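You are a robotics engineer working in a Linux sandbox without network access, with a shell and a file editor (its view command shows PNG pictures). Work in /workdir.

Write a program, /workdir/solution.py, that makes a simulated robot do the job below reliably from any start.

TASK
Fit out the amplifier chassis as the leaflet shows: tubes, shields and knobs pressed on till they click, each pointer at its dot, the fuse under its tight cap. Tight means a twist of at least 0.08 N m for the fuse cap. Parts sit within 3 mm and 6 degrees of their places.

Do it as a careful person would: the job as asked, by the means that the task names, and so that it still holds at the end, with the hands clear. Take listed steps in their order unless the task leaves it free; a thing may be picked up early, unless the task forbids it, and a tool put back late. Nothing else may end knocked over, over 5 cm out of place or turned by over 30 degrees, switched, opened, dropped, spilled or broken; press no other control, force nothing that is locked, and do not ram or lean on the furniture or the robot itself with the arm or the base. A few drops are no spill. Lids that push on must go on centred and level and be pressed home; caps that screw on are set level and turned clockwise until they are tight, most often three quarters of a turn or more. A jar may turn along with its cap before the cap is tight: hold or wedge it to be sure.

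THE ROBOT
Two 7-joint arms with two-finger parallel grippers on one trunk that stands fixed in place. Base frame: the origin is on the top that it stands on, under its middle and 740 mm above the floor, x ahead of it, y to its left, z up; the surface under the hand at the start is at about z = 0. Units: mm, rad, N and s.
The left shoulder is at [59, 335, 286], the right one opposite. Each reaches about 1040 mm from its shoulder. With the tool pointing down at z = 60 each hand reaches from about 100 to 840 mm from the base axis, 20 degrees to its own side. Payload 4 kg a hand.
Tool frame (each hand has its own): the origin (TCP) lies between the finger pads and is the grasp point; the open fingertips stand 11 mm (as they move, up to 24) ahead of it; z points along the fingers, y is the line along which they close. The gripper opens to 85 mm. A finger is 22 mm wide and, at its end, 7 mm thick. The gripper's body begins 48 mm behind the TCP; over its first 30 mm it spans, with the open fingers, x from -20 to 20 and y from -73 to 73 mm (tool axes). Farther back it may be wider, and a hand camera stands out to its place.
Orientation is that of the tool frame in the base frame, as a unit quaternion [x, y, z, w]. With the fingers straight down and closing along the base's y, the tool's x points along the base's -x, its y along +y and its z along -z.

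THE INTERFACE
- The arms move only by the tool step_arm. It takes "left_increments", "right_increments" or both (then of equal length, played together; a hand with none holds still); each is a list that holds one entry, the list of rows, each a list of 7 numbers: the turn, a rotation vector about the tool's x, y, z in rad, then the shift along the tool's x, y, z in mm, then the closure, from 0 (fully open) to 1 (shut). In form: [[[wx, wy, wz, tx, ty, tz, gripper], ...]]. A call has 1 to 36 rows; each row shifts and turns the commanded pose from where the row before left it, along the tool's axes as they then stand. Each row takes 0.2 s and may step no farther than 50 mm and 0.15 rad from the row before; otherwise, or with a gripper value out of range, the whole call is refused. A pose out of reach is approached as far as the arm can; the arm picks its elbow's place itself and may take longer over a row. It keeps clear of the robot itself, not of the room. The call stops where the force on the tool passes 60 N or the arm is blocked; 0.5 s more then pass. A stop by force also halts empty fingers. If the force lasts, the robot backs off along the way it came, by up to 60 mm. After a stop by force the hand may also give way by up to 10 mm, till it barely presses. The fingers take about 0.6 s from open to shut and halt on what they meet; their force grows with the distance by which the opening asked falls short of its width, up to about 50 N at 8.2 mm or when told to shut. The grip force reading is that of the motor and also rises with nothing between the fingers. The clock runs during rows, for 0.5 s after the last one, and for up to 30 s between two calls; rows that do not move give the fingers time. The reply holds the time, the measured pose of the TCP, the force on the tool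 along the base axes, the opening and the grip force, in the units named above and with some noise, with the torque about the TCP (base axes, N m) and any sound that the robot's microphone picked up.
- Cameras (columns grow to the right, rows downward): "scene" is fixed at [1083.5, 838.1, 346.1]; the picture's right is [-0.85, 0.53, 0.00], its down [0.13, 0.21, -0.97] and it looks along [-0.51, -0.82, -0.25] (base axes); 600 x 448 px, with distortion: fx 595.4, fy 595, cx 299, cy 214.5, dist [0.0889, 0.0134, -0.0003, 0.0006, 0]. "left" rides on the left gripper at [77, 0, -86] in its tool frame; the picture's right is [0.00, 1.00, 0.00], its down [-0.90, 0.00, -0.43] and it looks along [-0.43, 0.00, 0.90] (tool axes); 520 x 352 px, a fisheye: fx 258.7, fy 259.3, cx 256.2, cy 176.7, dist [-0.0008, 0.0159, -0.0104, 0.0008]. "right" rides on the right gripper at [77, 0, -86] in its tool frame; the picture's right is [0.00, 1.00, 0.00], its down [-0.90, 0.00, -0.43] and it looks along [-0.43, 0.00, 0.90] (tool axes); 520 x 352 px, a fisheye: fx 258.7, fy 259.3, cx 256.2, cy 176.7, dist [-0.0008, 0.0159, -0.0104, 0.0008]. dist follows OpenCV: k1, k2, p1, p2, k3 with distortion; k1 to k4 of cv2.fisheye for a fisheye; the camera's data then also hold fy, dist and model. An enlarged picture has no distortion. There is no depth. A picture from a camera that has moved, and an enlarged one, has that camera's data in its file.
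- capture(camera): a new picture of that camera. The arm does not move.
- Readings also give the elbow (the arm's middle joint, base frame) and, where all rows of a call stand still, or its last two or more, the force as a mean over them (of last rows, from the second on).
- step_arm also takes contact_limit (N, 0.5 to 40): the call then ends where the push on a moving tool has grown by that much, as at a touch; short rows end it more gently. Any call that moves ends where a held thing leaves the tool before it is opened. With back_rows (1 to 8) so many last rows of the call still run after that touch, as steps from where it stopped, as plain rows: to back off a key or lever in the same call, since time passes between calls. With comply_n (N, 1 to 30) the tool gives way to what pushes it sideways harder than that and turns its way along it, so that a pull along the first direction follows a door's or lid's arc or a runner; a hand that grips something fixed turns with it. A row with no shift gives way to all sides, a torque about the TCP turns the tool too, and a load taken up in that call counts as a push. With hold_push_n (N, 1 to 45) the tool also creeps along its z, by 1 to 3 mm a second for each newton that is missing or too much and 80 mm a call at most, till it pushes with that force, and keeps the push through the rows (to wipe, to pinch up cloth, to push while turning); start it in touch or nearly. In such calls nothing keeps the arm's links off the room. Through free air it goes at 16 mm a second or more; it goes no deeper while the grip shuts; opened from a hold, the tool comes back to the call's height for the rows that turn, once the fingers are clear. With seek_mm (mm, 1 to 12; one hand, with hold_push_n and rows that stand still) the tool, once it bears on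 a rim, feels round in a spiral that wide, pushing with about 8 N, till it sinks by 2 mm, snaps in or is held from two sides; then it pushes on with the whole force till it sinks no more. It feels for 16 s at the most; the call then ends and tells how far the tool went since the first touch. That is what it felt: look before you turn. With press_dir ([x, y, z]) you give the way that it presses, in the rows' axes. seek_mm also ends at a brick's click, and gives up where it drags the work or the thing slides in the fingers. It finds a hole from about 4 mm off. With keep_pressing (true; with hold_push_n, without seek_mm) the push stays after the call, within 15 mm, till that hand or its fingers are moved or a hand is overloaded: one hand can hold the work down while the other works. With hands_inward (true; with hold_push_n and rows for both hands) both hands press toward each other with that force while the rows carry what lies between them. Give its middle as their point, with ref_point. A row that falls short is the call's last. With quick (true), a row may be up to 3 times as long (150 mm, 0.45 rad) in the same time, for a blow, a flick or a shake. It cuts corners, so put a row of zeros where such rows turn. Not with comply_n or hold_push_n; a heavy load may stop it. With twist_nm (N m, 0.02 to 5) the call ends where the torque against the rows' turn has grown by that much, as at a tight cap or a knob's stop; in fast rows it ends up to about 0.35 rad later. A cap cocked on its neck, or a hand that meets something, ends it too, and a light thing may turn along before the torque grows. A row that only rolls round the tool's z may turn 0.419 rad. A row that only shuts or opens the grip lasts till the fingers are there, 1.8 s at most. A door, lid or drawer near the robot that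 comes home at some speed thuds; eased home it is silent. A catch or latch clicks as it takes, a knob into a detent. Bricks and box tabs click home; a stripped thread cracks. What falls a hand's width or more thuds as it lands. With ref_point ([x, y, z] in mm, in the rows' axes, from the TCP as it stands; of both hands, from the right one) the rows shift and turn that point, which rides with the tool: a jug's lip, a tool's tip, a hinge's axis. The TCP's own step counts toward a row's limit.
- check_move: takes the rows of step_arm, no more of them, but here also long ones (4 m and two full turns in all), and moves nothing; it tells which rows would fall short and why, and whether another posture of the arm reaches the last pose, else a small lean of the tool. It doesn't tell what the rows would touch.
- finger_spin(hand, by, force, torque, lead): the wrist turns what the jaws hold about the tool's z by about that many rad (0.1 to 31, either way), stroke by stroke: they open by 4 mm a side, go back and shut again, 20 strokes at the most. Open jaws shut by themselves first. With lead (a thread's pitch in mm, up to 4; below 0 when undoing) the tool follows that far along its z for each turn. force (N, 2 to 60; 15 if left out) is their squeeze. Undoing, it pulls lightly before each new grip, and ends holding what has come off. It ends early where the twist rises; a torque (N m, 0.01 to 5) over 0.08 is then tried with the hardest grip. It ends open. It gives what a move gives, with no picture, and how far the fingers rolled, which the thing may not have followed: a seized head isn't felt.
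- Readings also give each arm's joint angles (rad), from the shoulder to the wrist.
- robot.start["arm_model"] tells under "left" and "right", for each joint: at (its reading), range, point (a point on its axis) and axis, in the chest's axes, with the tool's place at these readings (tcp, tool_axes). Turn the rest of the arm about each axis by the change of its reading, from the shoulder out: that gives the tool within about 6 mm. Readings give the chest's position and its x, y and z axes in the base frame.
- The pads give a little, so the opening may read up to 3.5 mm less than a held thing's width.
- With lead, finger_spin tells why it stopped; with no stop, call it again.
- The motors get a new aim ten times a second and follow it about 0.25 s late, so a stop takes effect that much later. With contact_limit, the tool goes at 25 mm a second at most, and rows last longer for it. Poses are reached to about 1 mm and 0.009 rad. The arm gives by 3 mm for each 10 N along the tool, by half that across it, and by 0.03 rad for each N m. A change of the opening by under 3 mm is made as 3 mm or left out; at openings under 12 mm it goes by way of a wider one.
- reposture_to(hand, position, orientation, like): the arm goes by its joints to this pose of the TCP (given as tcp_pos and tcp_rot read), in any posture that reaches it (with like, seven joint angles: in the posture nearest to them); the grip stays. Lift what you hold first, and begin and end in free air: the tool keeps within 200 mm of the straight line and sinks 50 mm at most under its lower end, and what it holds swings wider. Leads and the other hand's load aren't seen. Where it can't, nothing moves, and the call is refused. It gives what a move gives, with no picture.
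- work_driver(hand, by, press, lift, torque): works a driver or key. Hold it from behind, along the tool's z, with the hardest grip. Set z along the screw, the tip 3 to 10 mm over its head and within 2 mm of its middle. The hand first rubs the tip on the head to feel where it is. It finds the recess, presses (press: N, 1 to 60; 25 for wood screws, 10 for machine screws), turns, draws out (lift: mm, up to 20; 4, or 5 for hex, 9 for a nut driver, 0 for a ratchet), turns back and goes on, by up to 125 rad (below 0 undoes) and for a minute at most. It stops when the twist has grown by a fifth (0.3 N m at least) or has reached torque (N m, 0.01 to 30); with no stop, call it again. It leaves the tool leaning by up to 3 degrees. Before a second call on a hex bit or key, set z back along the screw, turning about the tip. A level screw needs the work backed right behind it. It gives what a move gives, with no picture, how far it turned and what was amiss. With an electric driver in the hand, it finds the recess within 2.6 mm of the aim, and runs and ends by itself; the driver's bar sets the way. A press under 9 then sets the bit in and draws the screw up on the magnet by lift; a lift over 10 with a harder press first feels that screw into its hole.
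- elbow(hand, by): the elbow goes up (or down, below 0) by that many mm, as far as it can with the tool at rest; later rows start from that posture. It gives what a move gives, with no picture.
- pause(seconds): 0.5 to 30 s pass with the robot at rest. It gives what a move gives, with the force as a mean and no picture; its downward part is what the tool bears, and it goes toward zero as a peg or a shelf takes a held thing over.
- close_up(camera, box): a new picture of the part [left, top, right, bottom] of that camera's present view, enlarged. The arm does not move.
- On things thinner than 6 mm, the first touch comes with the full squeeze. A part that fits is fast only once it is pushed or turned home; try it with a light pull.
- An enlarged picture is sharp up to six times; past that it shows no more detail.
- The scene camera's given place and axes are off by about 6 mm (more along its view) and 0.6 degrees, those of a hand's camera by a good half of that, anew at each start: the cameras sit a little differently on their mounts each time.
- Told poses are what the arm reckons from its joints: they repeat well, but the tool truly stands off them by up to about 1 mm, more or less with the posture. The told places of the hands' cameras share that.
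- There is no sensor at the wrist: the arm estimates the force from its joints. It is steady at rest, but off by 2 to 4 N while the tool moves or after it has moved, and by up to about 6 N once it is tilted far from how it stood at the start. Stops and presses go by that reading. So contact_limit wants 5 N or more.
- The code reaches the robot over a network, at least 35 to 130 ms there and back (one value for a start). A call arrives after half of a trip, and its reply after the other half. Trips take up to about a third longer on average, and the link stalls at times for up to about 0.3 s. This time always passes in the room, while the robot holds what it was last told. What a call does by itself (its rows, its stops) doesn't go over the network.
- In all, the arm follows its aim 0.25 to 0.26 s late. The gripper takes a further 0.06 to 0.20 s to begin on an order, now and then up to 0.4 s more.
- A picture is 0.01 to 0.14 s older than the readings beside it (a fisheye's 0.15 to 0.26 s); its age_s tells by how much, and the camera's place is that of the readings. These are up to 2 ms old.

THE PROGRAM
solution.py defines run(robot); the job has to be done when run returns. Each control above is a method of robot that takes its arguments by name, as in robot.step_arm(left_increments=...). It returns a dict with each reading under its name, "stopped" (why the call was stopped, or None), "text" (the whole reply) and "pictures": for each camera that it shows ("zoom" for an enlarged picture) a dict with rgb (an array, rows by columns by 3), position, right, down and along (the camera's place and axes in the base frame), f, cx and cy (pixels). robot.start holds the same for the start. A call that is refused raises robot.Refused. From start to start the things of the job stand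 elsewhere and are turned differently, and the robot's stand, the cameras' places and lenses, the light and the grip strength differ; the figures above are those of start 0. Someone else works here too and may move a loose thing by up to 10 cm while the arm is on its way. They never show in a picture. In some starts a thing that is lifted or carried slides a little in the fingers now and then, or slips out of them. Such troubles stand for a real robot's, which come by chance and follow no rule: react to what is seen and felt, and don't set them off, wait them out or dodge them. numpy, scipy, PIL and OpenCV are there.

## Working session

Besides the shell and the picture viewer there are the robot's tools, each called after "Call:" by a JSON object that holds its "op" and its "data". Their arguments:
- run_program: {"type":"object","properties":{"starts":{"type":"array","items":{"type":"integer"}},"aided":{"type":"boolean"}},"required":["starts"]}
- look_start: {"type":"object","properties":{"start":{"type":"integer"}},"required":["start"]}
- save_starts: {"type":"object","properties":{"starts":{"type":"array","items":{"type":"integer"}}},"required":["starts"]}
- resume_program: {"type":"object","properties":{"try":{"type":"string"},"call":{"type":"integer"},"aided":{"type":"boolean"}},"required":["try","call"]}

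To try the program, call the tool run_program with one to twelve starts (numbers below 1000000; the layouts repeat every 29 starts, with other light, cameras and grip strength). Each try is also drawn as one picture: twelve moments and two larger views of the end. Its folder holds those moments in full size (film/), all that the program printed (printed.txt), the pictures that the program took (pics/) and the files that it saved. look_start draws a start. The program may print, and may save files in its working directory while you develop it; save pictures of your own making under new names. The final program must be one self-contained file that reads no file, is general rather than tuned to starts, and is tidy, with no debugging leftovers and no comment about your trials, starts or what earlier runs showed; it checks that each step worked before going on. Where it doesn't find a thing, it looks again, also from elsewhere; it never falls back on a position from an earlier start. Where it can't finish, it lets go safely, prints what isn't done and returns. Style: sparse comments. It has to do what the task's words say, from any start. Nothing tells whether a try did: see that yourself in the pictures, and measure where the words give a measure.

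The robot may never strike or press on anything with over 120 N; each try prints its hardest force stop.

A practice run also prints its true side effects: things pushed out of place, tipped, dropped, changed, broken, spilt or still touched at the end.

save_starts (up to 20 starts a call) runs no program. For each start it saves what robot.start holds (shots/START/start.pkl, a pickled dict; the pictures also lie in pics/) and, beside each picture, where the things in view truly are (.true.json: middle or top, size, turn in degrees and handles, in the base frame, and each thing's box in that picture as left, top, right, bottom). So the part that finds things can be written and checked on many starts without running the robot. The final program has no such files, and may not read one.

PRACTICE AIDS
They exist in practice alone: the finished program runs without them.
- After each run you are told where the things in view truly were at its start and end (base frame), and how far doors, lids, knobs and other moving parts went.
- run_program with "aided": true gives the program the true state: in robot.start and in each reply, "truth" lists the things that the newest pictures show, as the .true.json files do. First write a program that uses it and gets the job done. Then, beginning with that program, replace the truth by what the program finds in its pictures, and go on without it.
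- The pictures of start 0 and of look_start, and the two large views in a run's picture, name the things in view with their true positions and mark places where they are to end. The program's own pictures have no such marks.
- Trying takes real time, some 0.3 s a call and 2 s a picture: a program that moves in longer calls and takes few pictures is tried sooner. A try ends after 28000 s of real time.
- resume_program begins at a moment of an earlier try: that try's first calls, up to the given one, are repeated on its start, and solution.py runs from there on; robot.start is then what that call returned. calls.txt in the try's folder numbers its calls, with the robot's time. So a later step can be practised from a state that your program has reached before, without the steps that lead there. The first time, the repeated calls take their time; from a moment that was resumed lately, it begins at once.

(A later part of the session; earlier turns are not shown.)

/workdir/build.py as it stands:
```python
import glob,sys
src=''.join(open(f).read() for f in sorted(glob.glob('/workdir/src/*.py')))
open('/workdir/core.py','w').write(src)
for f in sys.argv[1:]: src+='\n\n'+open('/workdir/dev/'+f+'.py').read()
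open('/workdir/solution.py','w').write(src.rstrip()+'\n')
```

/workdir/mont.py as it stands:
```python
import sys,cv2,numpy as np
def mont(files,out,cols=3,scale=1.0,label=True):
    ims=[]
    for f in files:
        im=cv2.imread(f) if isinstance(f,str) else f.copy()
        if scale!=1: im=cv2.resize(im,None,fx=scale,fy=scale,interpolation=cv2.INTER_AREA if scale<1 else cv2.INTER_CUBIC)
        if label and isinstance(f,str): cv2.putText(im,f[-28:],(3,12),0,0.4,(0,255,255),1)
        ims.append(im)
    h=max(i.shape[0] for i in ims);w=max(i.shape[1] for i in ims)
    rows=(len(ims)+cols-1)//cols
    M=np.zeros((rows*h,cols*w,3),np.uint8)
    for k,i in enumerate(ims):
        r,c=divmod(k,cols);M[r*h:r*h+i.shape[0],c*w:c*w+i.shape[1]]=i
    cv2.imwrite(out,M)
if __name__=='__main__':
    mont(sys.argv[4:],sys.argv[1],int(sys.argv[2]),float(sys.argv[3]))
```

```bash
cd /workdir && cat src/70_survey.py src/80_job.py; cat dev/hooks.py dev/log.py dev/resume.py
```

```text
# ---------------------------------------------------------------- looking round

SIGHT = unit(vec(0, -0.2, 1))


def unknown(height):
    return [Box(placed(0, 0), (250, 1200), (-1500, 1500), (0, height))]


UNKNOWN = unknown(285)


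class Scout:
    """Moves the hands' cameras about and keeps the picture of the bench up to date."""

    def __init__(self, rig):
        self.rig, self.arms, self.busy = rig, rig.arms, set(rig.arms)
        self.bench, self.searches = None, 0

    def solids(self):
        return self.bench.solids() if self.bench and self.bench.clutter else UNKNOWN

    def park(self, arm):
        side = np.sign(arm.shoulder[1])
        arm.travel(Pose(vec(330, 520 * side, 420), lean(30 * side, 10)), self.solids())
        self.busy.discard(arm)

    def use(self, arm):
        for other in self.busy - {arm}:
            self.park(other)
        self.busy.add(arm)

    def vantage(self, arm, target, distance, earlier=(), roll=0., solids=None):
        """Takes the camera to a steep, free view of the target that differs from the earlier ones."""
        solids = solids or self.solids()
        azimuth, tilt, away = grid(range(-60, 61, 15), range(-20, 61, 8), distance * vec(1, 1.2, 1.45, 1.8)).T
        R = lean(arm.azimuth(target) + azimuth, tilt) @ turn('z', roll)
        sight = R @ arm.camera.R @ SIGHT
        eyes = target - away[:, None] * sight
        tools = Pose(eyes - R @ arm.camera.p, R)
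        cost = 3 * away / distance + 8 * (1 + sight[:, 2]) + np.abs(azimuth) / 100
        for view in earlier:
            cost += 4 * np.exp(-(norm(sight - unit(target - view.eye.p)) / 0.3) ** 2)
        live = np.flatnonzero((arm.outline(tools)[2] > 10) & (arm.room(tools, OPEN, solids) > 15))
        if solids is not UNKNOWN:
            area, screens = target + grid((-30, 0, 30), (-30, 0, 30), [0]), self.bench.screens
            cost[live] += [6 - 6 * in_sight(eye, area, screens).mean() for eye in eyes[live]]
        for index in live[np.argsort(cost[live])][:40]:
            q = arm.solve(tools[index])
            if q is not None and abs(q[4]) < 1.2 and (route := arm.route(tools[index], solids)):
                self.use(arm)
                return arm.travel(tools[index], solids, route=route)
        raise Trouble('no place to look from')

    def nearest_arm(self, point):
        return min(self.arms, key=lambda arm: norm(point - arm.shoulder))

    def find_chassis(self):
        left = self.rig.arms[0]
        for y in (260, 0, 520, -250):
            self.vantage(left, vec(700, y, 0), 470)
            wide = left.look()
            rough = spot_chassis(wide)[1]
            self.vantage(left, rough.p, 450)
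            close = left.look(rough.p, 260)
            rough = spot_chassis(close)[1]
            frame, share = fit_edges(close, rough, CHASSIS_EDGES, chassis_solids(rough)[1:5], (9, 6, 4, 2.5, 1.2))
            if share > 0.5:
                return placed(*frame.p[:2], frame.yaw)
        raise Trouble('the chassis is not to be seen')

    def sweep(self, shift):
        """Wide and enlarged views of the bench on both sides of the chassis, from over everything."""
        wide, close = [], []
        spots = [(0, 0, 0), (80, 320, 0), (-60, 280, 0), (-190, 370, 0), (-200, 120, 1), (-200, -200, 1),
                 (40, -230, 0), (-110, -260, 0), (20, -440, 0), (-120, -420, 0), (-200, -480, 1)]
        for x, y, overview in spots:
            target = vec(690 + x, self.bench.chassis.p[1] + y, 0) + shift
            arm = self.nearest_arm(target + [0, 60, 0])
            self.vantage(arm, target, 600 if overview else 450, solids=UNKNOWN)
            wide.append(arm.look())
            if arm.bench_colour is None:
                arm.bench_colour = bench_colour(wide[-1], self.bench.chassis)
            if y and not overview:
                close.append(arm.look(target, 270))
        return wide, close

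    def calibrate(self, arm):
        views, chassis = [], self.bench.chassis
        solids = [solid.grown(10) for solid in self.bench.fixtures] + unknown(100)
        target = chassis.at(15, 0, DECK)
        target[1] += np.clip(arm.shoulder[1] - target[1], -50, 50)
        for distance, roll in ((380, 0), (230, 70), (230, 0), (230, -70), (330, -50), (200, 20)):
            self.vantage(arm, target, distance, roll=roll, solids=solids)
            views.append(arm.look(target, 170))
        return calibrate(arm, views, chassis, chassis_solids(chassis)[1:5])

    def start(self):
        for arm in self.arms:
            arm.move(arm.aim + max(0, 390 - arm.aim.p[2]) * UP, 40)
        self.bench = bench = Bench(self.find_chassis())
        self.arms = [arm for arm in self.arms if norm(bench.chassis.p - arm.shoulder) < 900] or self.arms
        wide, close = self.sweep(0)
        bench.find_leaflets(wide)
        frames = [self.calibrate(arm) for arm in self.arms[::-1]]
        bench.chassis = placed(*np.mean([frame.p[:2] for frame in frames], 0), frames[0].yaw)
        self.study(wide, close)

    def study(self, wide, close):
        bench = self.bench
        bench.find_leaflets(wide)
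        bench.find_rack(close)
        bench.take_stock(close, Sheet((320, 920), bench.chassis.p[1] + vec(-600, 560), 4))
        bench.find_clutter(wide + close)

    def search(self):
        """Surveys the bench anew, each time from other places."""
        self.searches += 1
        self.study(*self.sweep(60 * toward(130 * self.searches)))

    def inspect(self, part):
        """Looks closely at where the part is believed to be; returns the part of that kind found there, or None."""
        arm, views, bench, centre = self.nearest_arm(part.middle), [], self.bench, part.middle
        for _ in range(2):
            self.vantage(arm, centre, 230, views)
            views.append(arm.look(centre, 105))
        if bench.in_rack(part):
            bench.refit_rack(views)
        sheet = Sheet(centre[0] + vec(-72, 72), centre[1] + vec(-72, 72), 4)
        bench.take_stock(views, sheet, lambda other: norm((other.middle - centre)[:2]) < 40)
        near = [other for other in bench.loose if other.kind is part.kind and norm(other.middle - centre) < 42]
        found = min(near, key=lambda other: norm(other.middle - centre), default=None)
        if found and not bench.in_rack(found):
            refine(views, found, bench.screens)
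        return found


# ---------------------------------------------------------------- the job

@dataclass
class Step:
    """A part, its place on the chassis, and the heights of its foot at first touch and when seated."""
    kind: Kind
    place: tuple
    touch: float
    seated: float
    clicks: bool = True

    def __str__(self):
        return f'{self.kind.name} at {self.place}'


STEPS = [Step(kind, place, 67.5, 57) for kind, place in zip((RECTIFIER, POWER, POWER), OCTALS)] \
    + [Step(PREAMP, place, 65.5, 58) for place in NOVALS] + [Step(SHIELD, place, 65, 57) for place in NOVALS] \
    + [Step(FUSE, HOLDER, 75, 63, False), Step(CAP, HOLDER, 76, 72, False)] \
    + [Step(kind, place, 70.5, 58) for kind, place in zip((RED, BLACK, BLACK, CREAM), SHAFTS)]


class Fitter(Scout):
    """Takes the parts and puts them in."""

    def __init__(self, rig):
        super().__init__(rig)
        self.held = self.in_hand = None

    def seat_of(self, step):
        return self.bench.chassis @ placed(*step.place, 180, step.seated)

    def plan(self, part, seat, thorough):
        direct = cheapest(plan_seating(arm, part, seat, self.bench.solids(part)) for arm in self.arms)
        if not thorough or self.bench.in_rack(part) or direct and direct.cost < 24:
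            return direct
        shift = plan_shift(self.arms, part, seat, self.bench)
        return shift if shift and (not direct or shift.cost < direct.cost + 8) else direct

    def choose(self, step):
        """The plan for the handiest part of the kind that a close look confirms."""
        def effort(part):
            plan = self.plan(part, seat, False)
            return (plan.cost if plan else 40) + 100 * max(0.45 - part.score, 0)

        seat = self.seat_of(step)
        for part in sorted([part for part in self.bench.loose if part.kind is step.kind], key=effort):
            part = self.inspect(part)
            if plan := part and self.plan(part, seat, True):
                return plan
        self.search()
        raise Trouble(f'no {step.kind.name} could be taken')

    def take(self, plan):
        arm, part, hold = plan.arm, plan.part, plan.hold
        grasp = part.pose @ hold.tool
        self.use(arm)
        arm.grip(hold.opening)
        arm.travel(grasp + LIFT * UP, self.solids())
        self.confirm(arm, part)
        if not arm.move(grasp + 3 * UP, 10, contact_limit=12):
            raise Trouble(f'the fingers met something over the {part.kind.name}')
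        arm.settle(grasp)
        gap = arm.grip(0)
        if not -4.5 < gap - hold.width < 2:
            raise Trouble(f'the fingers shut to {gap:.1f} mm on the {part.kind.name}')
        self.bench.loose.remove(part)
        self.held, self.in_hand = plan, centred(arm.pose.inverse() @ part.pose, part.kind, hold)
        arm.rise(LIFT)
        self.check_grip()

    def confirm(self, arm, part):
        view = arm.look(part.middle, 70)

    def check_grip(self):
        plan = self.held
        if plan.arm.reading('finger_gap') < plan.hold.width - 4.5:
            self.held = None
            raise Trouble(f'the {plan.part.kind.name} slipped out')

    def carry(self, goal, height):
        """Brings the held part that high over the goal."""
        arm = self.held.arm
        arm.travel(goal @ self.in_hand.inverse() + height * UP, self.solids(), Part(self.held.part.kind, self.in_hand).balls)
        self.check_grip()

    def let_go(self, pose, parts):
        plan, self.held = self.held, None
        plan.arm.grip(plan.hold.opening)
        parts.append(Part(plan.part.kind, pose, 1.))
        top = pose.p[2] + (2 * plan.part.kind.radius if parts[-1].lying else plan.part.kind.length)
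        plan.arm.rise(max(top + 45 - plan.arm.pose.p[2], LIFT))

    def lay_down(self, goal):
        arm = self.held.arm
        self.carry(goal, LIFT)
        arm.move(goal @ self.in_hand.inverse() + 8 * UP, 12)
        arm.move(arm.aim - 9 * UP, 2.5, still=1, contact_limit=7)
        arm.move(Pose(arm.pose.p, arm.aim.R), still=1)
        self.let_go(goal, self.bench.loose)

    def foot(self):
        return (self.held.arm.pose @ self.in_hand).p[2]

    def enter(self, step, seated):
        """Gets the held part into the mouth of its place; True if it went in."""
        arm = self.held.arm
        for width in (5, 7, 10):
            if arm.move(seated + (step.touch - step.seated + 3) * UP, 10, contact_limit=10):
                arm.settle(arm.aim)
                arm.move(arm.aim - (self.foot() - step.seated + 2) * UP, 2.5, still=1, contact_limit=7)
            if self.foot() < step.touch - 2.5:
                return True
            print('   blocked at', self.foot().round(1))
            if arm.feel_for_hole(width):
                return True
            self.check_grip()
        return False

    def press_in(self, step):
        arm, seat = self.held.arm, self.held.goal
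        self.carry(seat, rise_over(step.kind))
        view = arm.look(seat.p, 130)
        heard = len(self.rig.sounds)
        for _ in range(2):
            if not self.enter(step, seat @ self.in_hand.inverse()):
                break
            if step.clicks and not self.rig.clicked(heard):
                arm.press(46)
            self.check_grip()
            print('   off', ((arm.pose @ self.in_hand).p - seat.p).round(1), self.rig.sounds[heard:])
            if self.rig.clicked(heard) if step.clicks else self.foot() < step.touch - 2.5:
                arm.move(Pose(arm.pose.p, arm.aim.R), still=1)
                return self.let_go(seat, self.bench.fitted)
        arm.rise(rise_over(step.kind))
        raise Trouble(f'the {step} would not go in')

    def tighten(self, cap):
        """Turns the cap clockwise about its axis, stroke by stroke, till it resists twice running."""
        arm, hold, sweep = plan_strokes(self.arms, cap, self.bench.solids(cap))
        self.use(arm)
        arm.grip(hold.opening)
        arm.travel(cap.pose @ hold.tool + LIFT * UP, self.solids())
        turned = resisted = 0
        while resisted < 2:
            if turned > 2200:
                raise Trouble('the fuse cap does not get tight')
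            axis = cap.pose - min(turned / 360, 3) * UP
            poses = [axis @ placed(0, 0, -angle) @ hold.tool for angle in np.linspace(0, sweep, int(sweep / 6) + 1)]
            if not arm.move(poses[0], 10, contact_limit=12):
                raise Trouble('the fingers met something over the fuse cap')
            arm.settle(poses[0])
            if abs(arm.grip(hold.width - 6) - hold.width) > 4:
                raise Trouble('the fuse cap is not on its holder')
            free = arm.follow(poses[1:], twist_nm=0.25)
            done = wrap(poses[0].yaw - arm.pose.yaw)
            print('   stroke', round(done), round(turned), arm.reading('moment'), arm.reading('contact_force'))
            turned, resisted = turned + done, 0 if free else resisted + 1
            arm.grip(hold.opening)
            arm.follow([pose for pose in poses if wrap(poses[0].yaw - pose.yaw) < done][:0:-1])
        arm.rise(LIFT)

    def recover(self):
        """Gets the hands empty and clear after a step has failed."""
        if self.held:
            self.lay_down(self.held.part.pose)
        for arm in self.busy:
            if arm.pose.p[2] < 150:
                arm.grip(max(arm.opening, min(arm.reading('finger_gap') + 12, OPEN)))
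                arm.rise(LIFT)

    def fit(self, step):
        for _ in range(6):
            try:
                plan = self.choose(step)
                print(step, plan.arm.side, 'seat' if plan.seats else 'shift', plan.part.middle.round(), 'L' * plan.part.lying, round(plan.cost))
                self.take(plan)
                if plan.seats:
                    return self.press_in(step)
                self.lay_down(plan.goal)
            except Trouble as trouble:
                print(f'{step}: {trouble}; trying again')
                self.recover()
        raise Trouble(f'the {step} could not be fitted')


def run(robot):
    fitter, left = Fitter(Rig(robot)), list(STEPS)
    try:
        fitter.start()
        while left:
            fitter.fit(left[0])
            if left[0].kind is CAP:
                fitter.tighten(fitter.bench.fitted[-1])
            left.pop(0)
        print('All parts are fitted.')
    except Trouble as trouble:
        print(f'Stopped: {trouble}. Not done: {", ".join(map(str, left))}.')
    for arm in list(fitter.busy):
        fitter.park(arm)
import pickle as _pk
_n=[0];_look=Arm.look
def look(self,*a,**k):
    v=_look(self,*a,**k);_n[0]+=1
    import inspect
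    tag=inspect.stack()[1].function
    _pk.dump(dict(pic=v.lens,side=self.side,gap=float(self.reading('finger_gap')),err=self.mount_error,mount=(self.mount.p,self.mount.R),tag=tag,truth=self.rig.last_truth,note=getattr(self.rig,'note',None)),open(f'v{_n[0]:03d}.pkl','wb'))
    v.n=_n[0]
    return v
Arm.look=look
_call=Rig.call
def call(self,name,**k):
    try: r=_call(self,name,**k)
    except Refusal as e:
        print('  REFUSED',getattr(self,'count',0),np.round(k.get('position',0)),np.round(k.get('like',0),2),self.reply[k.get('hand','left')+'_joint angles'],e);raise
    self.last_truth=r.get('truth');self.count=getattr(self,'count',0)+1
    extra=[l[:160] for l in r['text'].split('\n') if not l.startswith(('left_','right_','time','chest','taken')) and 'joints allow' not in l and 'times; it' not in l]
    if name in('step_arm','reposture_to','finger_spin'):
        h=k.get('hand') or ('left' if 'left_increments' in k else 'right');a=self.arms[h=='right']
        q=r[h+'_joint angles']
        with open('moves.txt','a') as f: print(self.count,name[:4],h[0],r['time'],r[h+'_tcp_pos'],'e',(a.pose.p-(a.aim.p if name=='step_arm' else k.get('position',a.aim.p))).round(1).tolist(),'F',r[h+'_contact_force'],'Mz',round(float(a.pose.z@r[h+'_moment']),2),'gap',r[h+'_finger_gap'],'q',[round(x,1) for x in q],('dq',round(float(np.abs(np.subtract(q,k['like'])).max()),2)) if 'like' in k else '',extra or '',file=f)
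    extra=[e[:70] for e in extra if 'changed by as much' not in e and 'snap' not in e and 'sank and' not in e and 'push on' not in e]
    if extra: print('  call',self.count,extra)
    return r
Rig.call=call

_MODEL={'left': {'at': [-0.13701, 0.27576, -0.68836, 1.57813, 0.17733, 1.35228, 2.5693], 'range': [[-3.05433, 3.05433], [-2.19911, 2.19911], [-3.05433, 3.05433], [0.03491, 2.53073], [-3.05433, 3.05433], [-2.04204, 2.04204], [-3.05433, 3.05433]], 'point': [[60.0, 330.0, -128.3], [59.3, 335.3, 0.0], [115.1, 349.5, 202.5], [168.7, 351.9, 406.0], [336.6, 236.4, 361.8], [423.5, 180.3, 338.8], [423.2, 180.1, 171.3]], 'axis': [[0.0, 0.0, -1.0], [-0.1365, 0.9906, 0.0], [0.2697, 0.0372, 0.9622], [0.5001, 0.8485, -0.1729], [0.8209, -0.5281, -0.2173], [0.5409, 0.8411, -0.0007], [-0.0008, -0.0003, -1.0]], 'slides': [False, False, False, False, False, False, False], 'tcp': [423.1, 180.1, 29.3], 'tool_axes': [[-1.0, -0.0008, 0.0008], [-0.0008, 1.0, -0.0003], [-0.0008, -0.0003, -1.0]]}, 'right': {'at': [-0.13596, 0.27088, -0.72955, 1.40098, 0.17959, 1.53694, 2.56075], 'range': [[-3.05433, 3.05433], [-2.19911, 2.19911], [-3.05433, 3.05433], [0.03491, 2.53073], [-3.05433, 3.05433], [-2.04204, 2.04204], [-3.05433, 3.05433]], 'point': [[60.0, -330.0, -128.3], [59.3, -335.3, 0.0], [114.2, -349.3, 202.7], [166.5, -351.6, 406.6], [337.2, -232.0, 400.7], [425.6, -173.7, 397.1], [425.6, -173.6, 229.7]], 'axis': [[0.0, 0.0, 1.0], [0.1355, 0.9908, 0.0], [-0.2651, 0.0363, -0.9635], [-0.5352, 0.8257, 0.1783], [-0.8353, -0.5487, 0.0337], [-0.5491, 0.8358, -0.0002], [-0.0003, 0.0001, 1.0]], 'slides': [False, False, False, False, False, False, False], 'tcp': [425.6, -173.6, 87.6], 'tool_axes': [[-1.0, -0.0005, -0.0003], [-0.0005, 1.0, -0.0001], [0.0003, -0.0001, -1.0]]}}
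_init=Rig.__init__
def init(self,robot):
    self.last_truth=robot.start.get('truth')
    if robot.start['time']>0:
        st=dict(robot.pause(seconds=0.5));st['arm_model']=_MODEL
        st['pictures']={s:robot.capture(camera=s)['pictures'][s] for s in('left','right')}
        robot.start=st;self.resumed=True
    _init(self,robot)
    if hasattr(self,'resumed'):
        for a in self.arms: a.opening=0. if a.reading('grasp_force')>20 else float(min(85,a.reading('finger_gap')))
Rig.__init__=init
def _true(rig,kind,near):
    names={'fuse':'cartridge fuse'};n=names.get(kind.name,kind.name.replace(' knob',' pointer knob'))
    L=[t for t in rig.last_truth or [] if t['name']==n]
    return min(L,key=lambda t:norm(vec(*t['centre'])-near),default=None)
def _err(f,label,pose,kind):
    m=pose.at(0,0,kind.length/2);t=_true(f.rig,kind,m)
    if t: print(f'   [{label}] true-believed',(t['centre']-m).round(1),'tilt',t['tilt'],'/',round(float(np.degrees(np.arccos(pose.z[2].clip(-1,1)))),1),'yaw',round(wrap(t['yaw']+90-pose.yaw)) if kind in KNOBS else '')
_confirm=Fitter.confirm
def confirm(self,arm,part):
    self.rig.note=(part.kind.name,part.pose.p.tolist(),part.pose.R.tolist());_err(self,'pick',part.pose,part.kind);_confirm(self,arm,part);self.rig.note=None
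Fitter.confirm=confirm
_carry=Fitter.carry
def carry(self,goal,h):
    _carry(self,goal,h);p=self.held.arm.pose@self.in_hand;k=self.held.part.kind;_err(self,'held',p,k)
    self.rig.note=(k.name,p.p.tolist(),p.R.tolist())
Fitter.carry=carry
_fit=Fitter.fit
def fit(self,step):
    import time
    self.rig.note=None;print(f'== call {self.rig.count} cpu {time.process_time():.0f}');return _fit(self,step)
Fitter.fit=fit
def _dump(self,name):
    b=self.bench;P=lambda p:(p.p,p.R)
    _pk.dump(dict(chassis=P(b.chassis),rack=P(b.rack),leaflets=[P(f) for f in b.leaflets],away=b.clutter[0].away.astype('f4'),origin=b.sheet.origin,top=b.top,bare=b.bare,stand=b.stand,
        loose=[(p.kind.name,P(p.pose),p.score,p.area) for p in b.loose],fitted=[(p.kind.name,P(p.pose),1,0) for p in b.fitted],
        arms=[(a.side,a.mount_error,a.bench_colour,P(a.mount)) for a in self.arms],call=self.rig.count,n=_n[0]),open(name,'wb'))
_choose=Fitter.choose
def choose(self,step):
    _dump(self,f's{self.rig.count:04d}.pkl');return _choose(self,step)
Fitter.choose=choose
_inspect=Fitter.inspect
def inspect(self,part):
    self.rig.note=(part.kind.name,part.pose.p.tolist(),part.pose.R.tolist());r=_inspect(self,part);self.rig.note=None
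    if r is None: print('   not confirmed',part.kind.name,part.middle.round(),round(part.score,2),'view',_n[0],[(p.kind.name,p.middle.round(),round(p.score,2)) for p in self.bench.loose if norm(p.middle-part.middle)<60])
    return r
Fitter.inspect=inspect
import os
_RES=open('/workdir/dev/res.txt').read().split()
def _start(self):
    d=_pk.load(open(_RES[0],'rb'));KN={k.name:k for k in (RECTIFIER,POWER,PREAMP,SHIELD,FUSE,CAP,*KNOBS)}
    b=self.bench=Bench(Pose(*d['chassis']));b.sheet=Sheet((200,1000),d['origin'][1]+vec(0,1400-1e-3),4)
    b.rack=Pose(*d['rack']);b.leaflets=[Pose(*x) for x in d['leaflets']];b.top,b.bare,b.stand=d['top'],d['bare'],d['stand']
    b.clutter=[Clutter(b.sheet,d['away']<1)]
    b.loose,b.fitted=([Part(KN[n],Pose(*p),sc,a) for n,p,sc,a in d[k]] for k in('loose','fitted'))
    self.arms=[]
    for side,err,col,m in d['arms']:
        a=self.rig.arms[side=='right'];a.mount_error,a.bench_colour,a.mount=err,col,Pose(*m);self.arms.append(a)
    self.busy={a for a in self.arms if a.pose.p[2]<400};self.rig.count=d['call']+3
Fitter.start=_start
STEPS[:]=STEPS[len(_pk.load(open(_RES[0],'rb'))['fitted']):][:int(_RES[1]) if len(_RES)>1 else 99]
```

```bash
cd /workdir && head -40 runs/026_start9/printed.txt | cut -c1-200; cat off.py; du -sh runs ds; df -h . | tail -1; python3 build.py hooks log
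```

```text
== call 346 cpu 1
   flip [(np.float64(0.84), np.float64(-9.19)), (np.float64(0.82), np.float64(7.66))]
tube shield at (0, 90) left shift [428. 771.  15.] L 23
   [pick] true-believed [1.5 1.9 0. ] tilt 90 / 90.0 yaw 
   [held] true-believed [-1.   1.7  0.2] tilt 90 / 89.9 yaw 
   flip [(np.float64(0.85), np.float64(4.34)), (np.float64(0.83), np.float64(-4.37))]
tube shield at (0, 90) left seat [412. 699.  15.] L 13
   [pick] true-believed [0.5 1.6 0. ] tilt 90 / 90.0 yaw 
   [held] true-believed [0.3 0.7 1.2] tilt 0 / 0.2 yaw 
   blocked at 64.0
  call 398 ['the left tool went since the first touch: [1.2, 0.5, -6.5]']
   off [ 1.2  0.1 -0.8] ['heard: snap']
== call 405 cpu 6
fuse at (10, -125) left seat [731.  91.  22.]  15
   [pick] true-believed [ 1.1 -0.   0. ] tilt 0 / 0.0 yaw 
   [held] true-believed [ 1.  -0.4 -0. ] tilt 1 / 0.2 yaw 
   off [ 0.2  0.2 -2.5] []
== call 429 cpu 7
fuse cap at (10, -125) left seat [744. 688.  12.]  13
   [pick] true-believed [54.  54.4  0. ] tilt 0 / 0.0 yaw 
fuse cap at (10, -125): the fingers shut to 0.0 mm on the fuse cap; trying again
   not confirmed fuse cap [744. 688.  12.] 0.73 view 16 []
fuse cap at (10, -125): no fuse cap could be taken; trying again
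fuse cap at (10, -125) left seat [796. 741.  12.]  18
   [pick] true-believed [1.5 0.9 0. ] tilt 0 / 0.0 yaw 
   [held] true-believed [ 0.3 -1.3  0.1] tilt 0 / 0.2 yaw 
   blocked at 75.8
  call 518 ['the left tool went since the first touch: [3.5, -1.5, 0.1]']
   blocked at 76.0
  call 528 ['the left tool went since the first touch: [-0.5, 2.4, -4.0]']
   off [ 0.4  1.7 -0.2] []
   stroke 90 0 [0.05 0.25 0.  ] [2.7 1.3 1.6]
   stroke 90 90 [ 0.21 -0.06  0.03] [0.3 0.8 0.1]
   stroke 90 180 [ 0.11 -0.06  0.07] [1.5 1.1 0.6]
   stroke 90 270 [-0.08  0.19  0.17] [2.7 1.9 1.5]
   stroke 90 360 [0.04 0.32 0.05] [ 2.7  2.5 -1. ]
   stroke 90 450 [-0.16  0.06  0.02] [ 1.5  2.5 -0.7]
   stroke 90 540 [-0.09  0.33  0.03] [-0.3  2.5  1.7]
   stroke 90 630 [0.   0.11 0.09] [1.5 0.6 0.8]
   stroke 90 720 [-0.05  0.18  0.03] [2.5 2.2 2. ]
import pickle,glob,json,numpy as np,cv2,types,os
from core import *
from mont import mont
np.set_printoptions(precision=2,suppress=True,linewidth=200)
class FakeRobot:
    class Refused(Exception): pass
    def __init__(s,start): s.start=start
def rig_of(s):
    return Rig(FakeRobot(pickle.load(open(f'/workdir/shots/{s%29}/start.pkl','rb'))))
def load_view(f,rig,own_err=False):
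    d=pickle.load(open(f,'rb'));arm=rig.arms[d['side']=='right']
    rig.reply=dict(rig.reply);rig.reply[d['side']+'_finger_gap']=d['gap']
    if own_err: arm.mount_error=d['err']
    v=View(d['pic'],arm);v.d=d;v.name=f;return v
def views(s,rig=None):
    rig=rig or rig_of(s)
    return rig,[load_view(f,rig) for f in sorted(glob.glob(f'/workdir/ds/{s}/v*.pkl'))]
def truth(s):
    out={}
    L=[t for f in sorted(glob.glob(f'/workdir/ds/{s}/v*.pkl')) for t in pickle.load(open(f,'rb'))['truth'] or []]
    for t in L: out[(t['name'],tuple(t['centre']))]=t
    return list(out.values())
def true_chassis(s):
    t=[t for t in truth(s) if 'chassis' in t['name']][0]
    return placed(*t['centre'][:2],t['yaw']-90)@placed(1.2,0)
def bgr(v): return np.ascontiguousarray(v.lens['rgb'][...,::-1]).copy()
def draw_pts(im,v,P,c=(0,255,0),k=1):
    for q in v.project(np.array(P,float).reshape(-1,3)):
        if np.isfinite(q).all() and np.abs(q).max()<3000: cv2.circle(im,tuple(int(x) for x in np.round((q+.5)*k-.5)),0,c,-1)
def draw_box(im,v,b,c=(0,255,0),k=1):
    C=b.corners()
    for i in range(8):
        for j in (1,2,4):
            if not i&j: draw_pts(im,v,np.linspace(C[i],C[i|j],40),c,k)
ERRS=pickle.load(open('/workdir/errs.pkl','rb')) if os.path.exists('/workdir/errs.pkl') else {}
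def setup(s):
    rig,V=views(s);C=true_chassis(s)
    for a in rig.arms:
        a.mount_error=ERRS.get((s,a.side),np.zeros(6))
        mine=[v for v in V if v.arm is a]
        if mine: a.bench_colour=bench_colour(mine[0],C)
    return rig,V,C
KINDS={'rectifier tube':RECTIFIER,'power tube':POWER,'preamp tube':PREAMP,'tube shield':SHIELD,'cartridge fuse':FUSE,'fuse cap':CAP,'red pointer knob':RED,'black pointer knob':BLACK,'cream pointer knob':CREAM}
def true_parts(s):
    out=[]
    for t in truth(s):
        k=KINDS.get(t['name'])
        if k: 
            c=np.array(t['centre'])
            if not any(o[0] is k and norm(o[1]-c)<8 for o in out): out.append((k,c,k.length>40 and c[2]<20,t))
    return out
def replay(d):
    s=int(d.rstrip('/').split('start')[-1]);rig=rig_of(s)
    V=[load_view(f,rig) for f in sorted(glob.glob(d+'/v*.pkl'))]
    for v in V:
        v.arm.mount=Pose(*v.d['mount'])
    C=true_chassis(s%29)
    for a in rig.arms:
        mine=[v for v in V if v.arm is a and v.d['tag']=='sweep']
        if mine:
            a.bench_colour=bench_colour(mine[0],C)
            later=[v for v in V if v.arm is a and v.d['err'].any()]
            if later: a.mount_error=later[0].d['err']
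            else: calibrate(a,[v for v in V if v.arm is a and v.d['tag']=='calibrate'],C,chassis_solids(C)[1:5])
    S=[v for v in V if v.d['tag']=='sweep' and not v.d['err'].any()]
    return s,rig,V,C,[v for v in S if v.lens.get('model')=='fisheye'],[v for v in S if v.lens.get('model')!='fisheye']
KN={k.name:k for k in KINDS.values()}
def load_state(f):
    d=pickle.load(open(f,'rb'));s=int(f.split('start')[-1].split('/')[0]);rig=rig_of(s);F=Fitter(rig)
    b=F.bench=Bench(Pose(*d['chassis']));b.sheet=Sheet((200,1000),d['origin'][1]+vec(0,1400-1e-3),4)
    b.rack=Pose(*d['rack']);b.leaflets=[Pose(*x) for x in d['leaflets']];b.top,b.bare,b.stand=d['top'],d['bare'],d['stand']
    b.clutter=[Clutter(b.sheet,d['away']<1)]
    b.loose,b.fitted=([Part(KN[n],Pose(*p),sc,a) for n,p,sc,a in d[k]] for k in('loose','fitted'))
    F.arms=[]
    for side,err,col,m in d['arms']:
        a=rig.arms[side=='right'];a.mount_error,a.bench_colour,a.mount=err,col,Pose(*m);F.arms.append(a)
    F.d=d;return F
def put(arm,tool,gap=85.):
    r=arm.rig.reply=dict(arm.rig.reply);q=arm.solve(tool)
    r[arm.side+'_tcp_pos']=tool.p;r[arm.side+'_tcp_rot']=Rotation.from_matrix(tool.R).as_quat();r[arm.side+'_joint angles']=q;r[arm.side+'_finger_gap']=gap;arm.aim=tool
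1.2G	runs
4.0K	ds
/dev/vda        252G  2.7G   79G   4% /
```

Call:
{"op": "run_program", "data": {"starts": [0,1,2,3], "aided": true}}

```text
start 0: the program ran to its end; ended at 781 s after 458 calls; force stops 0; side effects: none; picture: runs/027_start0/film.png
truly, at the start (base frame, mm): amplifier chassis middle [650.0, 20.0, 58.0], turned 90.0 degrees; cartridge fuse middle [780.0, -250.0, 22.0], turned 94.0 degrees; rectifier tube middle [676.0, -287.0, 48.0], turned 94.0 degrees; power tube middle [598.0, -337.0, 16.0], turned 10.0 degrees; power tube middle [528.0, -212.0, 16.0], turned -38.0 degrees; preamp tube middle [634.0, -436.0, 11.0], turned -4.0 degrees; preamp tube middle [740.0, -282.0, 41.0], turned 94.0 degrees; preamp tube middle [737.0, -224.0, 41.0], turned 94.0 degrees; tube shield middle [598.0, 308.0, 15.0], turned 10.0 degrees; tube shield middle [480.0, 364.0, 15.0], turned 76.0 degrees; tube shield middle [619.0, 379.0, 15.0], turned 113.0 degrees; fuse cap middle [749.0, 384.0, 12.0], turned 29.0 degrees; red pointer knob middle [671.0, 302.0, 9.0], turned 108.0 degrees; black pointer knob middle [725.0, 329.0, 9.0], turned 171.0 degrees; black pointer knob middle [517.0, 433.0, 9.0], turned 12.0 degrees; cream pointer knob middle [658.0, 241.0, 9.0], turned -25.0 degrees
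truly, at the end (base frame, mm): amplifier chassis middle [650.0, 20.0, 58.0], turned 90.0 degrees; cartridge fuse middle [780.0, -250.0, 22.0], turned 94.0 degrees; rectifier tube middle [594.0, -40.0, 95.0], turned 150.0 degrees; power tube middle [594.0, 20.0, 101.0], turned 139.0 degrees; power tube middle [594.0, 80.0, 101.0], turned 78.0 degrees; preamp tube middle [652.0, 110.0, 86.0], turned -81.0 degrees; preamp tube middle [652.0, 50.0, 86.0], turned 59.0 degrees; preamp tube middle [652.0, -10.0, 86.0], turned 109.0 degrees; tube shield middle [593.0, 328.0, 15.0], turned -20.0 degrees; tube shield middle [652.0, -10.0, 89.0], turned 80.0 degrees; tube shield middle [652.0, 50.0, 89.0], turned 70.0 degrees; fuse cap middle [749.0, 384.0, 12.0], turned 29.0 degrees; red pointer knob middle [671.0, 302.0, 9.0], turned 108.0 degrees; black pointer knob middle [725.0, 329.0, 9.0], turned 171.0 degrees; black pointer knob middle [517.0, 433.0, 9.0], turned 12.0 degrees; cream pointer knob middle [658.0, 241.0, 9.0], turned -25.0 degrees
cpu 29
   flip [(np.float64(0.57), np.float64(-0.93)), (np.float64(0.5), np.float64(0.75))]
preamp tube at (0, 90) right shift [ 630. -436.   11.] L 37
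   [pick] true-believed [4.5 0.4 0. ] tilt 90 / 90.0 yaw 
   [held] true-believed [ 0.9 -0.1  0.3] tilt 90 / 90.0 yaw 
   flip [(np.float64(0.62), np.float64(0.56)), (np.float64(0.54), np.float64(0.07))]
preamp tube at (0, 90) right shift [ 585. -379.   11.] L 28
   [pick] true-believed [0.  1.1 0. ] tilt 90 / 90.0 yaw 
   [held] true-believed [ 0.3 -1.1 -0.7] tilt 90 / 90.2 yaw 
   flip [(np.float64(0.56), np.float64(2.26)), (np.float64(0.5), np.float64(-2.1))]
preamp tube at (0, 90) right seat [ 584. -405.   11.] L 16
   [pick] true-believed [0.  1.6 0. ] tilt 90 / 90.0 yaw 
   [held] true-believed [ 0.2 -0.1  0.5] tilt 0 / 0.2 yaw 
   off [ 0.4  0.2 -1. ] ['heard: snap']
== call 347 cpu 36
   flip [(np.float64(0.87), np.float64(4.09)), (np.float64(0.85), np.float64(-4.07))]
tube shield at (0, -30) left seat [480. 363.  15.] L 13
   [pick] true-believed [0.5 0.9 0. ] tilt 90 / 90.0 yaw 
   [held] true-believed [0.4 0.8 2.2] tilt 1 / 0.4 yaw 
   off [ 0.7 -0.6 -2.1] ['heard: snap']
== call 381 cpu 39
   flip [(np.float64(0.83), np.float64(-5.12)), (np.float64(0.83), np.float64(5.09))]
tube shield at (0, 30) left seat [618. 380.  15.] L 14
   [pick] true-believed [ 1.  -0.6  0. ] tilt 90 / 90.0 yaw 
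  REFUSED 396 [656.  63. 227.] [ 0.09  1.05  0.01  0.68 -0.76  1.64 -1.27] [-0.532, 0.929, -0.005, 1.515, -0.92, 1.068, 2.328] reposture_to was refused: it found no way there; nothing moved
   [held] true-believed [0.1 0.4 0.6] tilt 0 / 0.1 yaw 
   off [0.6 0.  0.3] ['heard: snap']
== call 414 cpu 41
   flip [(np.float64(0.87), np.float64(-4.76)), (np.float64(0.86), np.float64(4.15))]
tube shield at (0, 90) left shift [596. 308.  15.] L 23
   [pick] true-believed [ 2.5 -0.1  0. ] tilt 90 / 90.0 yaw 
   [held] true-believed [1.6 1.5 0.5] tilt 90 / 90.0 yaw 
   flip [(np.float64(0.87), np.float64(4.21)), (np.float64(0.84), np.float64(-4.33))]
tube shield at (0, 90) left seat [534. 344.  15.] L 14
   [pick] true-believed [1.  0.1 0. ] tilt 90 / 90.0 yaw 
  call 451 ['stopped (left hand): the held thing left the tool; the commanded pose ']
tube shield at (0, 90): the arm was held up on its way; trying again
Stopped: the tube shield slipped out. Not done: tube shield at (0, 90), fuse at (10, -125), fuse cap at (10, -125), red knob at (56, -90), black knob at (56, -30), black knob at (56, 30), cream knob at (56, 90).

start 1: the program ran to its end; ended at 408 s after 238 calls; force stops 0; side effects: none; picture: runs/027_start1/film.png
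truly, at the start (base frame, mm): amplifier chassis middle [634.0, 459.0, 58.0], turned 90.0 degrees; cartridge fuse middle [737.0, 203.0, 22.0], turned 96.0 degrees; rectifier tube middle [634.0, 163.0, 48.0], turned 96.0 degrees; power tube middle [502.0, 68.0, 16.0], turned -156.0 degrees; power tube middle [628.0, 220.0, 54.0], turned 96.0 degrees; preamp tube middle [619.0, 21.0, 11.0], turned -158.0 degrees; preamp tube middle [699.0, 170.0, 41.0], turned 96.0 degrees; preamp tube middle [693.0, 227.0, 41.0], turned 96.0 degrees; tube shield middle [556.0, 687.0, 15.0], turned -124.0 degrees; tube shield middle [527.0, 779.0, 15.0], turned 15.0 degrees; tube shield middle [349.0, 778.0, 15.0], turned -7.0 degrees; fuse cap middle [733.0, 760.0, 12.0], turned -108.0 degrees; red pointer knob middle [663.0, 771.0, 9.0], turned 106.0 degrees; black pointer knob middle [750.0, 694.0, 9.0], turned 127.0 degrees; black pointer knob middle [535.0, 850.0, 9.0], turned 156.0 degrees; cream pointer knob middle [670.0, 685.0, 9.0], turned -31.0 degrees
truly, at the end (base frame, mm): amplifier chassis middle [634.0, 459.0, 58.0], turned 90.0 degrees; cartridge fuse middle [737.0, 203.0, 22.0], turned 96.0 degrees; rectifier tube middle [578.0, 399.0, 95.0], turned -154.0 degrees; power tube middle [503.0, 69.0, 16.0], turned -156.0 degrees; power tube middle [578.0, 459.0, 101.0], turned 129.0 degrees; preamp tube middle [619.0, 21.0, 11.0], turned -158.0 degrees; preamp tube middle [699.0, 170.0, 41.0], turned 96.0 degrees; preamp tube middle [692.0, 227.0, 41.0], turned 96.0 degrees; tube shield middle [556.0, 687.0, 15.0], turned -124.0 degrees; tube shield middle [527.0, 779.0, 15.0], turned 15.0 degrees; tube shield middle [349.0, 778.0, 15.0], turned -7.0 degrees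; fuse cap middle [733.0, 760.0, 12.0], turned -108.0 degrees; red pointer knob middle [663.0, 771.0, 9.0], turned 106.0 degrees; black pointer knob middle [750.0, 694.0, 9.0], turned 127.0 degrees; black pointer knob middle [535.0, 850.0, 9.0], turned 156.0 degrees; cream pointer knob middle [670.0, 685.0, 9.0], turned -31.0 degrees
== call 68 cpu 16
rectifier tube at (-58, -60) left seat [634. 162.  48.]  7
   [pick] true-believed [-0.1  0.7  0. ] tilt 0 / 0.0 yaw 
   [held] true-believed [-0.8 -0.3 -3.2] tilt 0 / 0.1 yaw 
   off [0.2 0.  3.3] ['heard: snap']
== call 98 cpu 17
power tube at (-58, 0) left seat [628. 220.  54.]  8
   [pick] true-believed [0.1 0.  0. ] tilt 0 / 0.0 yaw 
   [held] true-believed [-0.1 -0.1 -0.5] tilt 0 / 0.0 yaw 
   off [-0.6 -0.3  0. ] ['heard: snap']
== call 128 cpu 18
power tube at (-58, 60) left shift [502.  69.  16.] L 20
   [pick] true-believed [-0.5 -0.7 -0.5] tilt 92 / 92.0 yaw 
power tube at (-58, 60): the fingers shut to 32.4 mm on the power tube; trying again
power tube at (-58, 60) left shift [502.  69.  16.] L 20
   [pick] true-believed [ 0.  -0.7 -0.5] tilt 92 / 92.0 yaw 
power tube at (-58, 60): the fingers shut to 32.4 mm on the power tube; trying again
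power tube at (-58, 60) left shift [502.  69.  16.] L 20
   [pick] true-believed [ 0.  -0.7 -0.5] tilt 92 / 92.0 yaw 
power tube at (-58, 60): the fingers shut to 32.4 mm on the power tube; trying again
power tube at (-58, 60) left shift [502.  70.  16.] L 20
   [pick] true-believed [ 0.5 -0.7 -0.5] tilt 92 / 92.0 yaw 
power tube at (-58, 60): the fingers shut to 32.4 mm on the power tube; trying again
power tube at (-58, 60) left shift [502.  70.  16.] L 20
   [pick] true-believed [ 0.5 -0.7 -0.5] tilt 92 / 92.0 yaw 
power tube at (-58, 60): the fingers shut to 32.4 mm on the power tube; trying again
power tube at (-58, 60) left shift [502.  70.  16.] L 20
   [pick] true-believed [ 0.5 -1.2 -0.5] tilt 92 / 92.0 yaw 
power tube at (-58, 60): the fingers shut to 32.4 mm on the power tube; trying again
Stopped: the power tube at (-58, 60) could not be fitted. Not done: power tube at (-58, 60), preamp tube at (0, -30), preamp tube at (0, 30), preamp tube at (0, 90), tube shield at (0, -30), tube shield at (0, 30), tube shield at (0, 90), fuse at (10, -125), fuse cap at (10, -125), red knob at (56, -90), black knob at (56, -30), black knob at (56, 30), cream knob at (56, 90).

start 2: the program ran to its end; ended at 758 s after 442 calls; force stops 0; side effects: none; picture: runs/027_start2/film.png
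truly, at the start (base frame, mm): amplifier chassis middle [670.0, 44.0, 58.0], turned 101.0 degrees; rectifier tube middle [640.0, -258.0, 48.0], turned 82.0 degrees; power tube middle [552.0, -398.0, 16.0], turned 167.0 degrees; power tube middle [558.0, -263.0, 16.0], turned 21.0 degrees; preamp tube middle [645.0, -428.0, 11.0], turned 106.0 degrees; preamp tube middle [705.0, -267.0, 41.0], turned 82.0 degrees; preamp tube middle [713.0, -209.0, 41.0], turned 82.0 degrees; tube shield middle [598.0, 289.0, 15.0], turned -14.0 degrees; tube shield middle [496.0, 363.0, 15.0], turned -94.0 degrees; tube shield middle [582.0, 404.0, 15.0], turned -17.0 degrees; fuse cap middle [804.0, 390.0, 12.0], turned -57.0 degrees; red pointer knob middle [586.0, 346.0, 9.0], turned 28.0 degrees; black pointer knob middle [770.0, 275.0, 9.0], turned -149.0 degrees; black pointer knob middle [719.0, 394.0, 9.0], turned 174.0 degrees; cream pointer knob middle [686.0, 275.0, 9.0], turned 73.0 degrees; amplifier leaflet middle [416.0, 60.0, 133.0], turned 92.0 degrees
truly, at the end (base frame, mm): amplifier chassis middle [670.0, 44.0, 58.0], turned 101.0 degrees; cartridge fuse middle [750.0, -244.0, 22.0], turned 82.0 degrees; rectifier tube middle [627.0, -26.0, 95.0], turned 152.0 degrees; power tube middle [603.0, 92.0, 101.0], turned 82.0 degrees; power tube middle [615.0, 33.0, 101.0], turned 82.0 degrees; preamp tube middle [575.0, -361.0, 11.0], turned 108.0 degrees; preamp tube middle [666.0, 74.0, 86.0], turned 71.0 degrees; preamp tube middle [677.0, 15.0, 86.0], turned 61.0 degrees; tube shield middle [598.0, 289.0, 15.0], turned -14.0 degrees; tube shield middle [496.0, 363.0, 15.0], turned -94.0 degrees; tube shield middle [582.0, 404.0, 15.0], turned -17.0 degrees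; fuse cap middle [804.0, 390.0, 12.0], turned -57.0 degrees; red pointer knob middle [586.0, 346.0, 9.0], turned 28.0 degrees; black pointer knob middle [770.0, 275.0, 9.0], turned -149.0 degrees; black pointer knob middle [719.0, 394.0, 9.0], turned 174.0 degrees; cream pointer knob middle [686.0, 275.0, 9.0], turned 73.0 degrees
rs shut to 32.4 mm on the power tube; trying again
power tube at (-58, 60) right shift [ 554. -398.   16.] L 22
   [pick] true-believed [-1.   1.4 -0.5] tilt 92 / 92.0 yaw 
   [held] true-believed [-0.9  0.3 -0.8] tilt 92 / 91.8 yaw 
power tube at (-58, 60) left seat [ 562. -263.   16.] L 11
   [pick] true-believed [-1.5  2.1 -0.5] tilt 92 / 92.0 yaw 
  REFUSED 270 [844.  62. 393.] [ 0.36  0.64  0.    1.26  0.73  0.13 -1.61] [0.611, 0.604, 0.049, 1.168, 2.025, -0.846, -1.749] reposture_to was refused: it found no way there; nothing moved
  REFUSED 271 [844.  62. 393.] [ 0.36  0.64  0.    1.26  0.73  0.13 -1.61] [0.482, 0.621, 0.014, 1.218, 1.375, -0.351, -1.672] reposture_to was refused: it found no way there; nothing moved
   [held] true-believed [-0.5 -0.4  0.8] tilt 1 / 0.2 yaw 
   off [-0.2  0.4 -1.3] ['heard: snap']
== call 286 cpu 39
preamp tube at (0, -30) right seat [ 713. -210.   40.]  8
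   [pick] true-believed [-0.1  0.6  0.5] tilt 0 / 0.0 yaw 
   [held] true-believed [-0.1  0.   0.2] tilt 0 / 0.2 yaw 
   off [-0.3  0.7  0.1] ['heard: snap']
== call 323 cpu 40
preamp tube at (0, 30) right seat [ 705. -267.   40.]  9
   [pick] true-believed [-0.1 -0.1  0.5] tilt 0 / 0.0 yaw 
   [held] true-believed [-0.2 -1.   0.4] tilt 0 / 0.1 yaw 
   off [-0.3  0.7  0.3] ['heard: snap']
== call 356 cpu 41
   flip [(np.float64(0.66), np.float64(4.83)), (np.float64(0.61), np.float64(-3.75))]
preamp tube at (0, 90) right shift [ 646. -428.   11.] L 26
   [pick] true-believed [-70.5  66.9   0. ] tilt 90 / 90.0 yaw 
preamp tube at (0, 90): the fingers shut to 0.0 mm on the preamp tube; trying again
   not confirmed preamp tube [ 646. -428.   11.] 0.68 view 69 []
preamp tube at (0, 90): no preamp tube could be taken; trying again
preamp tube at (0, 90): the arm was held up on its way; trying again
  call 429 ['stopped (right hand): the held thing left the tool; the commanded pose']
preamp tube at (0, 90): the arm was held up on its way; trying again
preamp tube at (0, 90): the arm was held up on its way; trying again
  call 437 ['stopped (right hand): the held thing left the tool; the commanded pose']
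preamp tube at (0, 90): the arm was held up on its way; trying again
Stopped: the preamp tube at (0, 90) could not be fitted. Not done: preamp tube at (0, 90), tube shield at (0, -30), tube shield at (0, 30), tube shield at (0, 90), fuse at (10, -125), fuse cap at (10, -125), red knob at (56, -90), black knob at (56, -30), black knob at (56, 30), cream knob at (56, 90).

start 3: the program ran to its end; ended at 471 s after 275 calls; force stops 0; side effects: none; picture: runs/027_start3/film.png
truly, at the start (base frame, mm): amplifier chassis middle [575.0, 520.0, 58.0], turned 83.0 degrees; cartridge fuse middle [672.0, 244.0, 22.0], turned 90.0 degrees; rectifier tube middle [565.0, 215.0, 48.0], turned 90.0 degrees; power tube middle [510.0, 83.0, 16.0], turned -154.0 degrees; power tube middle [460.0, 262.0, 16.0], turned -74.0 degrees; preamp tube middle [602.0, 90.0, 11.0], turned -74.0 degrees; preamp tube middle [630.0, 215.0, 41.0], turned 90.0 degrees; preamp tube middle [630.0, 273.0, 41.0], turned 90.0 degrees; tube shield middle [650.0, 772.0, 32.0], turned 64.0 degrees; tube shield middle [408.0, 829.0, 15.0], turned -14.0 degrees; tube shield middle [498.0, 823.0, 15.0], turned 33.0 degrees; fuse cap middle [745.0, 834.0, 12.0], turned -33.0 degrees; red pointer knob middle [563.0, 850.0, 9.0], turned -33.0 degrees; black pointer knob middle [733.0, 695.0, 9.0], turned 27.0 degrees; black pointer knob middle [745.0, 893.0, 9.0], turned -171.0 degrees; cream pointer knob middle [570.0, 757.0, 9.0], turned 157.0 degrees
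truly, at the end (base frame, mm): amplifier chassis middle [575.0, 520.0, 58.0], turned 83.0 degrees; cartridge fuse middle [672.0, 244.0, 22.0], turned 90.0 degrees; rectifier tube middle [513.0, 467.0, 95.0], turned 163.0 degrees; power tube middle [520.0, 527.0, 101.0], turned 65.0 degrees; power tube middle [727.0, 369.0, 16.0], turned -29.0 degrees; preamp tube middle [602.0, 90.0, 11.0], turned -74.0 degrees; preamp tube middle [630.0, 215.0, 41.0], turned 90.0 degrees; preamp tube middle [630.0, 273.0, 41.0], turned 90.0 degrees; tube shield middle [650.0, 772.0, 32.0], turned 64.0 degrees; tube shield middle [408.0, 829.0, 15.0], turned -14.0 degrees; tube shield middle [498.0, 823.0, 15.0], turned 33.0 degrees; fuse cap middle [745.0, 834.0, 12.0], turned -33.0 degrees; red pointer knob middle [563.0, 850.0, 9.0], turned -33.0 degrees; black pointer knob middle [733.0, 695.0, 9.0], turned 27.0 degrees; black pointer knob middle [745.0, 893.0, 9.0], turned -171.0 degrees; cream pointer knob middle [570.0, 757.0, 9.0], turned 157.0 degrees
== call 68 cpu 17
rectifier tube at (-58, -60) left seat [565. 215.  48.]  7
   [pick] true-believed [-0.  -0.3  0. ] tilt 0 / 0.0 yaw 
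   [held] true-believed [ 0.3 -0.3 -0.1] tilt 0 / 0.2 yaw 
   off [-0.3 -0.2  0.3] ['heard: snap']
== call 96 cpu 18
power tube at (-58, 0) left shift [511.  82.  16.] L 20
   [pick] true-believed [-0.5  0.6 -0.5] tilt 92 / 92.0 yaw 
   [held] true-believed [ 0.2 -0.2 -0.5] tilt 92 / 91.8 yaw 
power tube at (-58, 0) left seat [727. 369.  16.] L 10
   [pick] true-believed [ 1.  -1.1 -0.5] tilt 92 / 92.0 yaw 
   [held] true-believed [ 0.  -0.8  0.8] tilt 1 / 0.1 yaw 
   off [-0.4  0.4 -1.3] ['heard: snap']
== call 152 cpu 23
power tube at (-58, 60) left shift [461. 262.  16.] L 23
   [pick] true-believed [-1.   0.1 -0.5] tilt 92 / 92.0 yaw 
power tube at (-58, 60): the fingers shut to 32.5 mm on the power tube; trying again
power tube at (-58, 60) left shift [460. 261.  16.] L 23
   [pick] true-believed [-0.5  1.1 -0.5] tilt 92 / 92.0 yaw 
power tube at (-58, 60): the fingers shut to 32.5 mm on the power tube; trying again
power tube at (-58, 60) left shift [462. 259.  16.] L 23
   [pick] true-believed [-1.5  1.6 -0.5] tilt 92 / 92.0 yaw 
power tube at (-58, 60): the fingers shut to 32.5 mm on the power tube; trying again
power tube at (-58, 60) left shift [462. 259.  16.] L 23
   [pick] true-believed [-2.   1.1 -0.5] tilt 92 / 92.0 yaw 
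power tube at (-58, 60): the fingers shut to 32.9 mm on the power tube; trying again
power tube at (-58, 60) left shift [462. 258.  16.] L 23
   [pick] true-believed [-2.5  1.6 -0.5] tilt 92 / 92.0 yaw 
power tube at (-58, 60): the fingers shut to 32.5 mm on the power tube; trying again
power tube at (-58, 60) left shift [460. 257.  16.] L 23
   [pick] true-believed [-0.5  2.1 -0.5] tilt 92 / 92.0 yaw 
   [held] true-believed [-0.6  0.1 -0.8] tilt 92 / 92.2 yaw 
Stopped: the power tube at (-58, 60) could not be fitted. Not done: power tube at (-58, 60), preamp tube at (0, -30), preamp tube at (0, 30), preamp tube at (0, 90), tube shield at (0, -30), tube shield at (0, 30), tube shield at (0, 90), fuse at (10, -125), fuse cap at (10, -125), red knob at (56, -90), black knob at (56, -30), black knob at (56, 30), cream knob at (56, 90).
```

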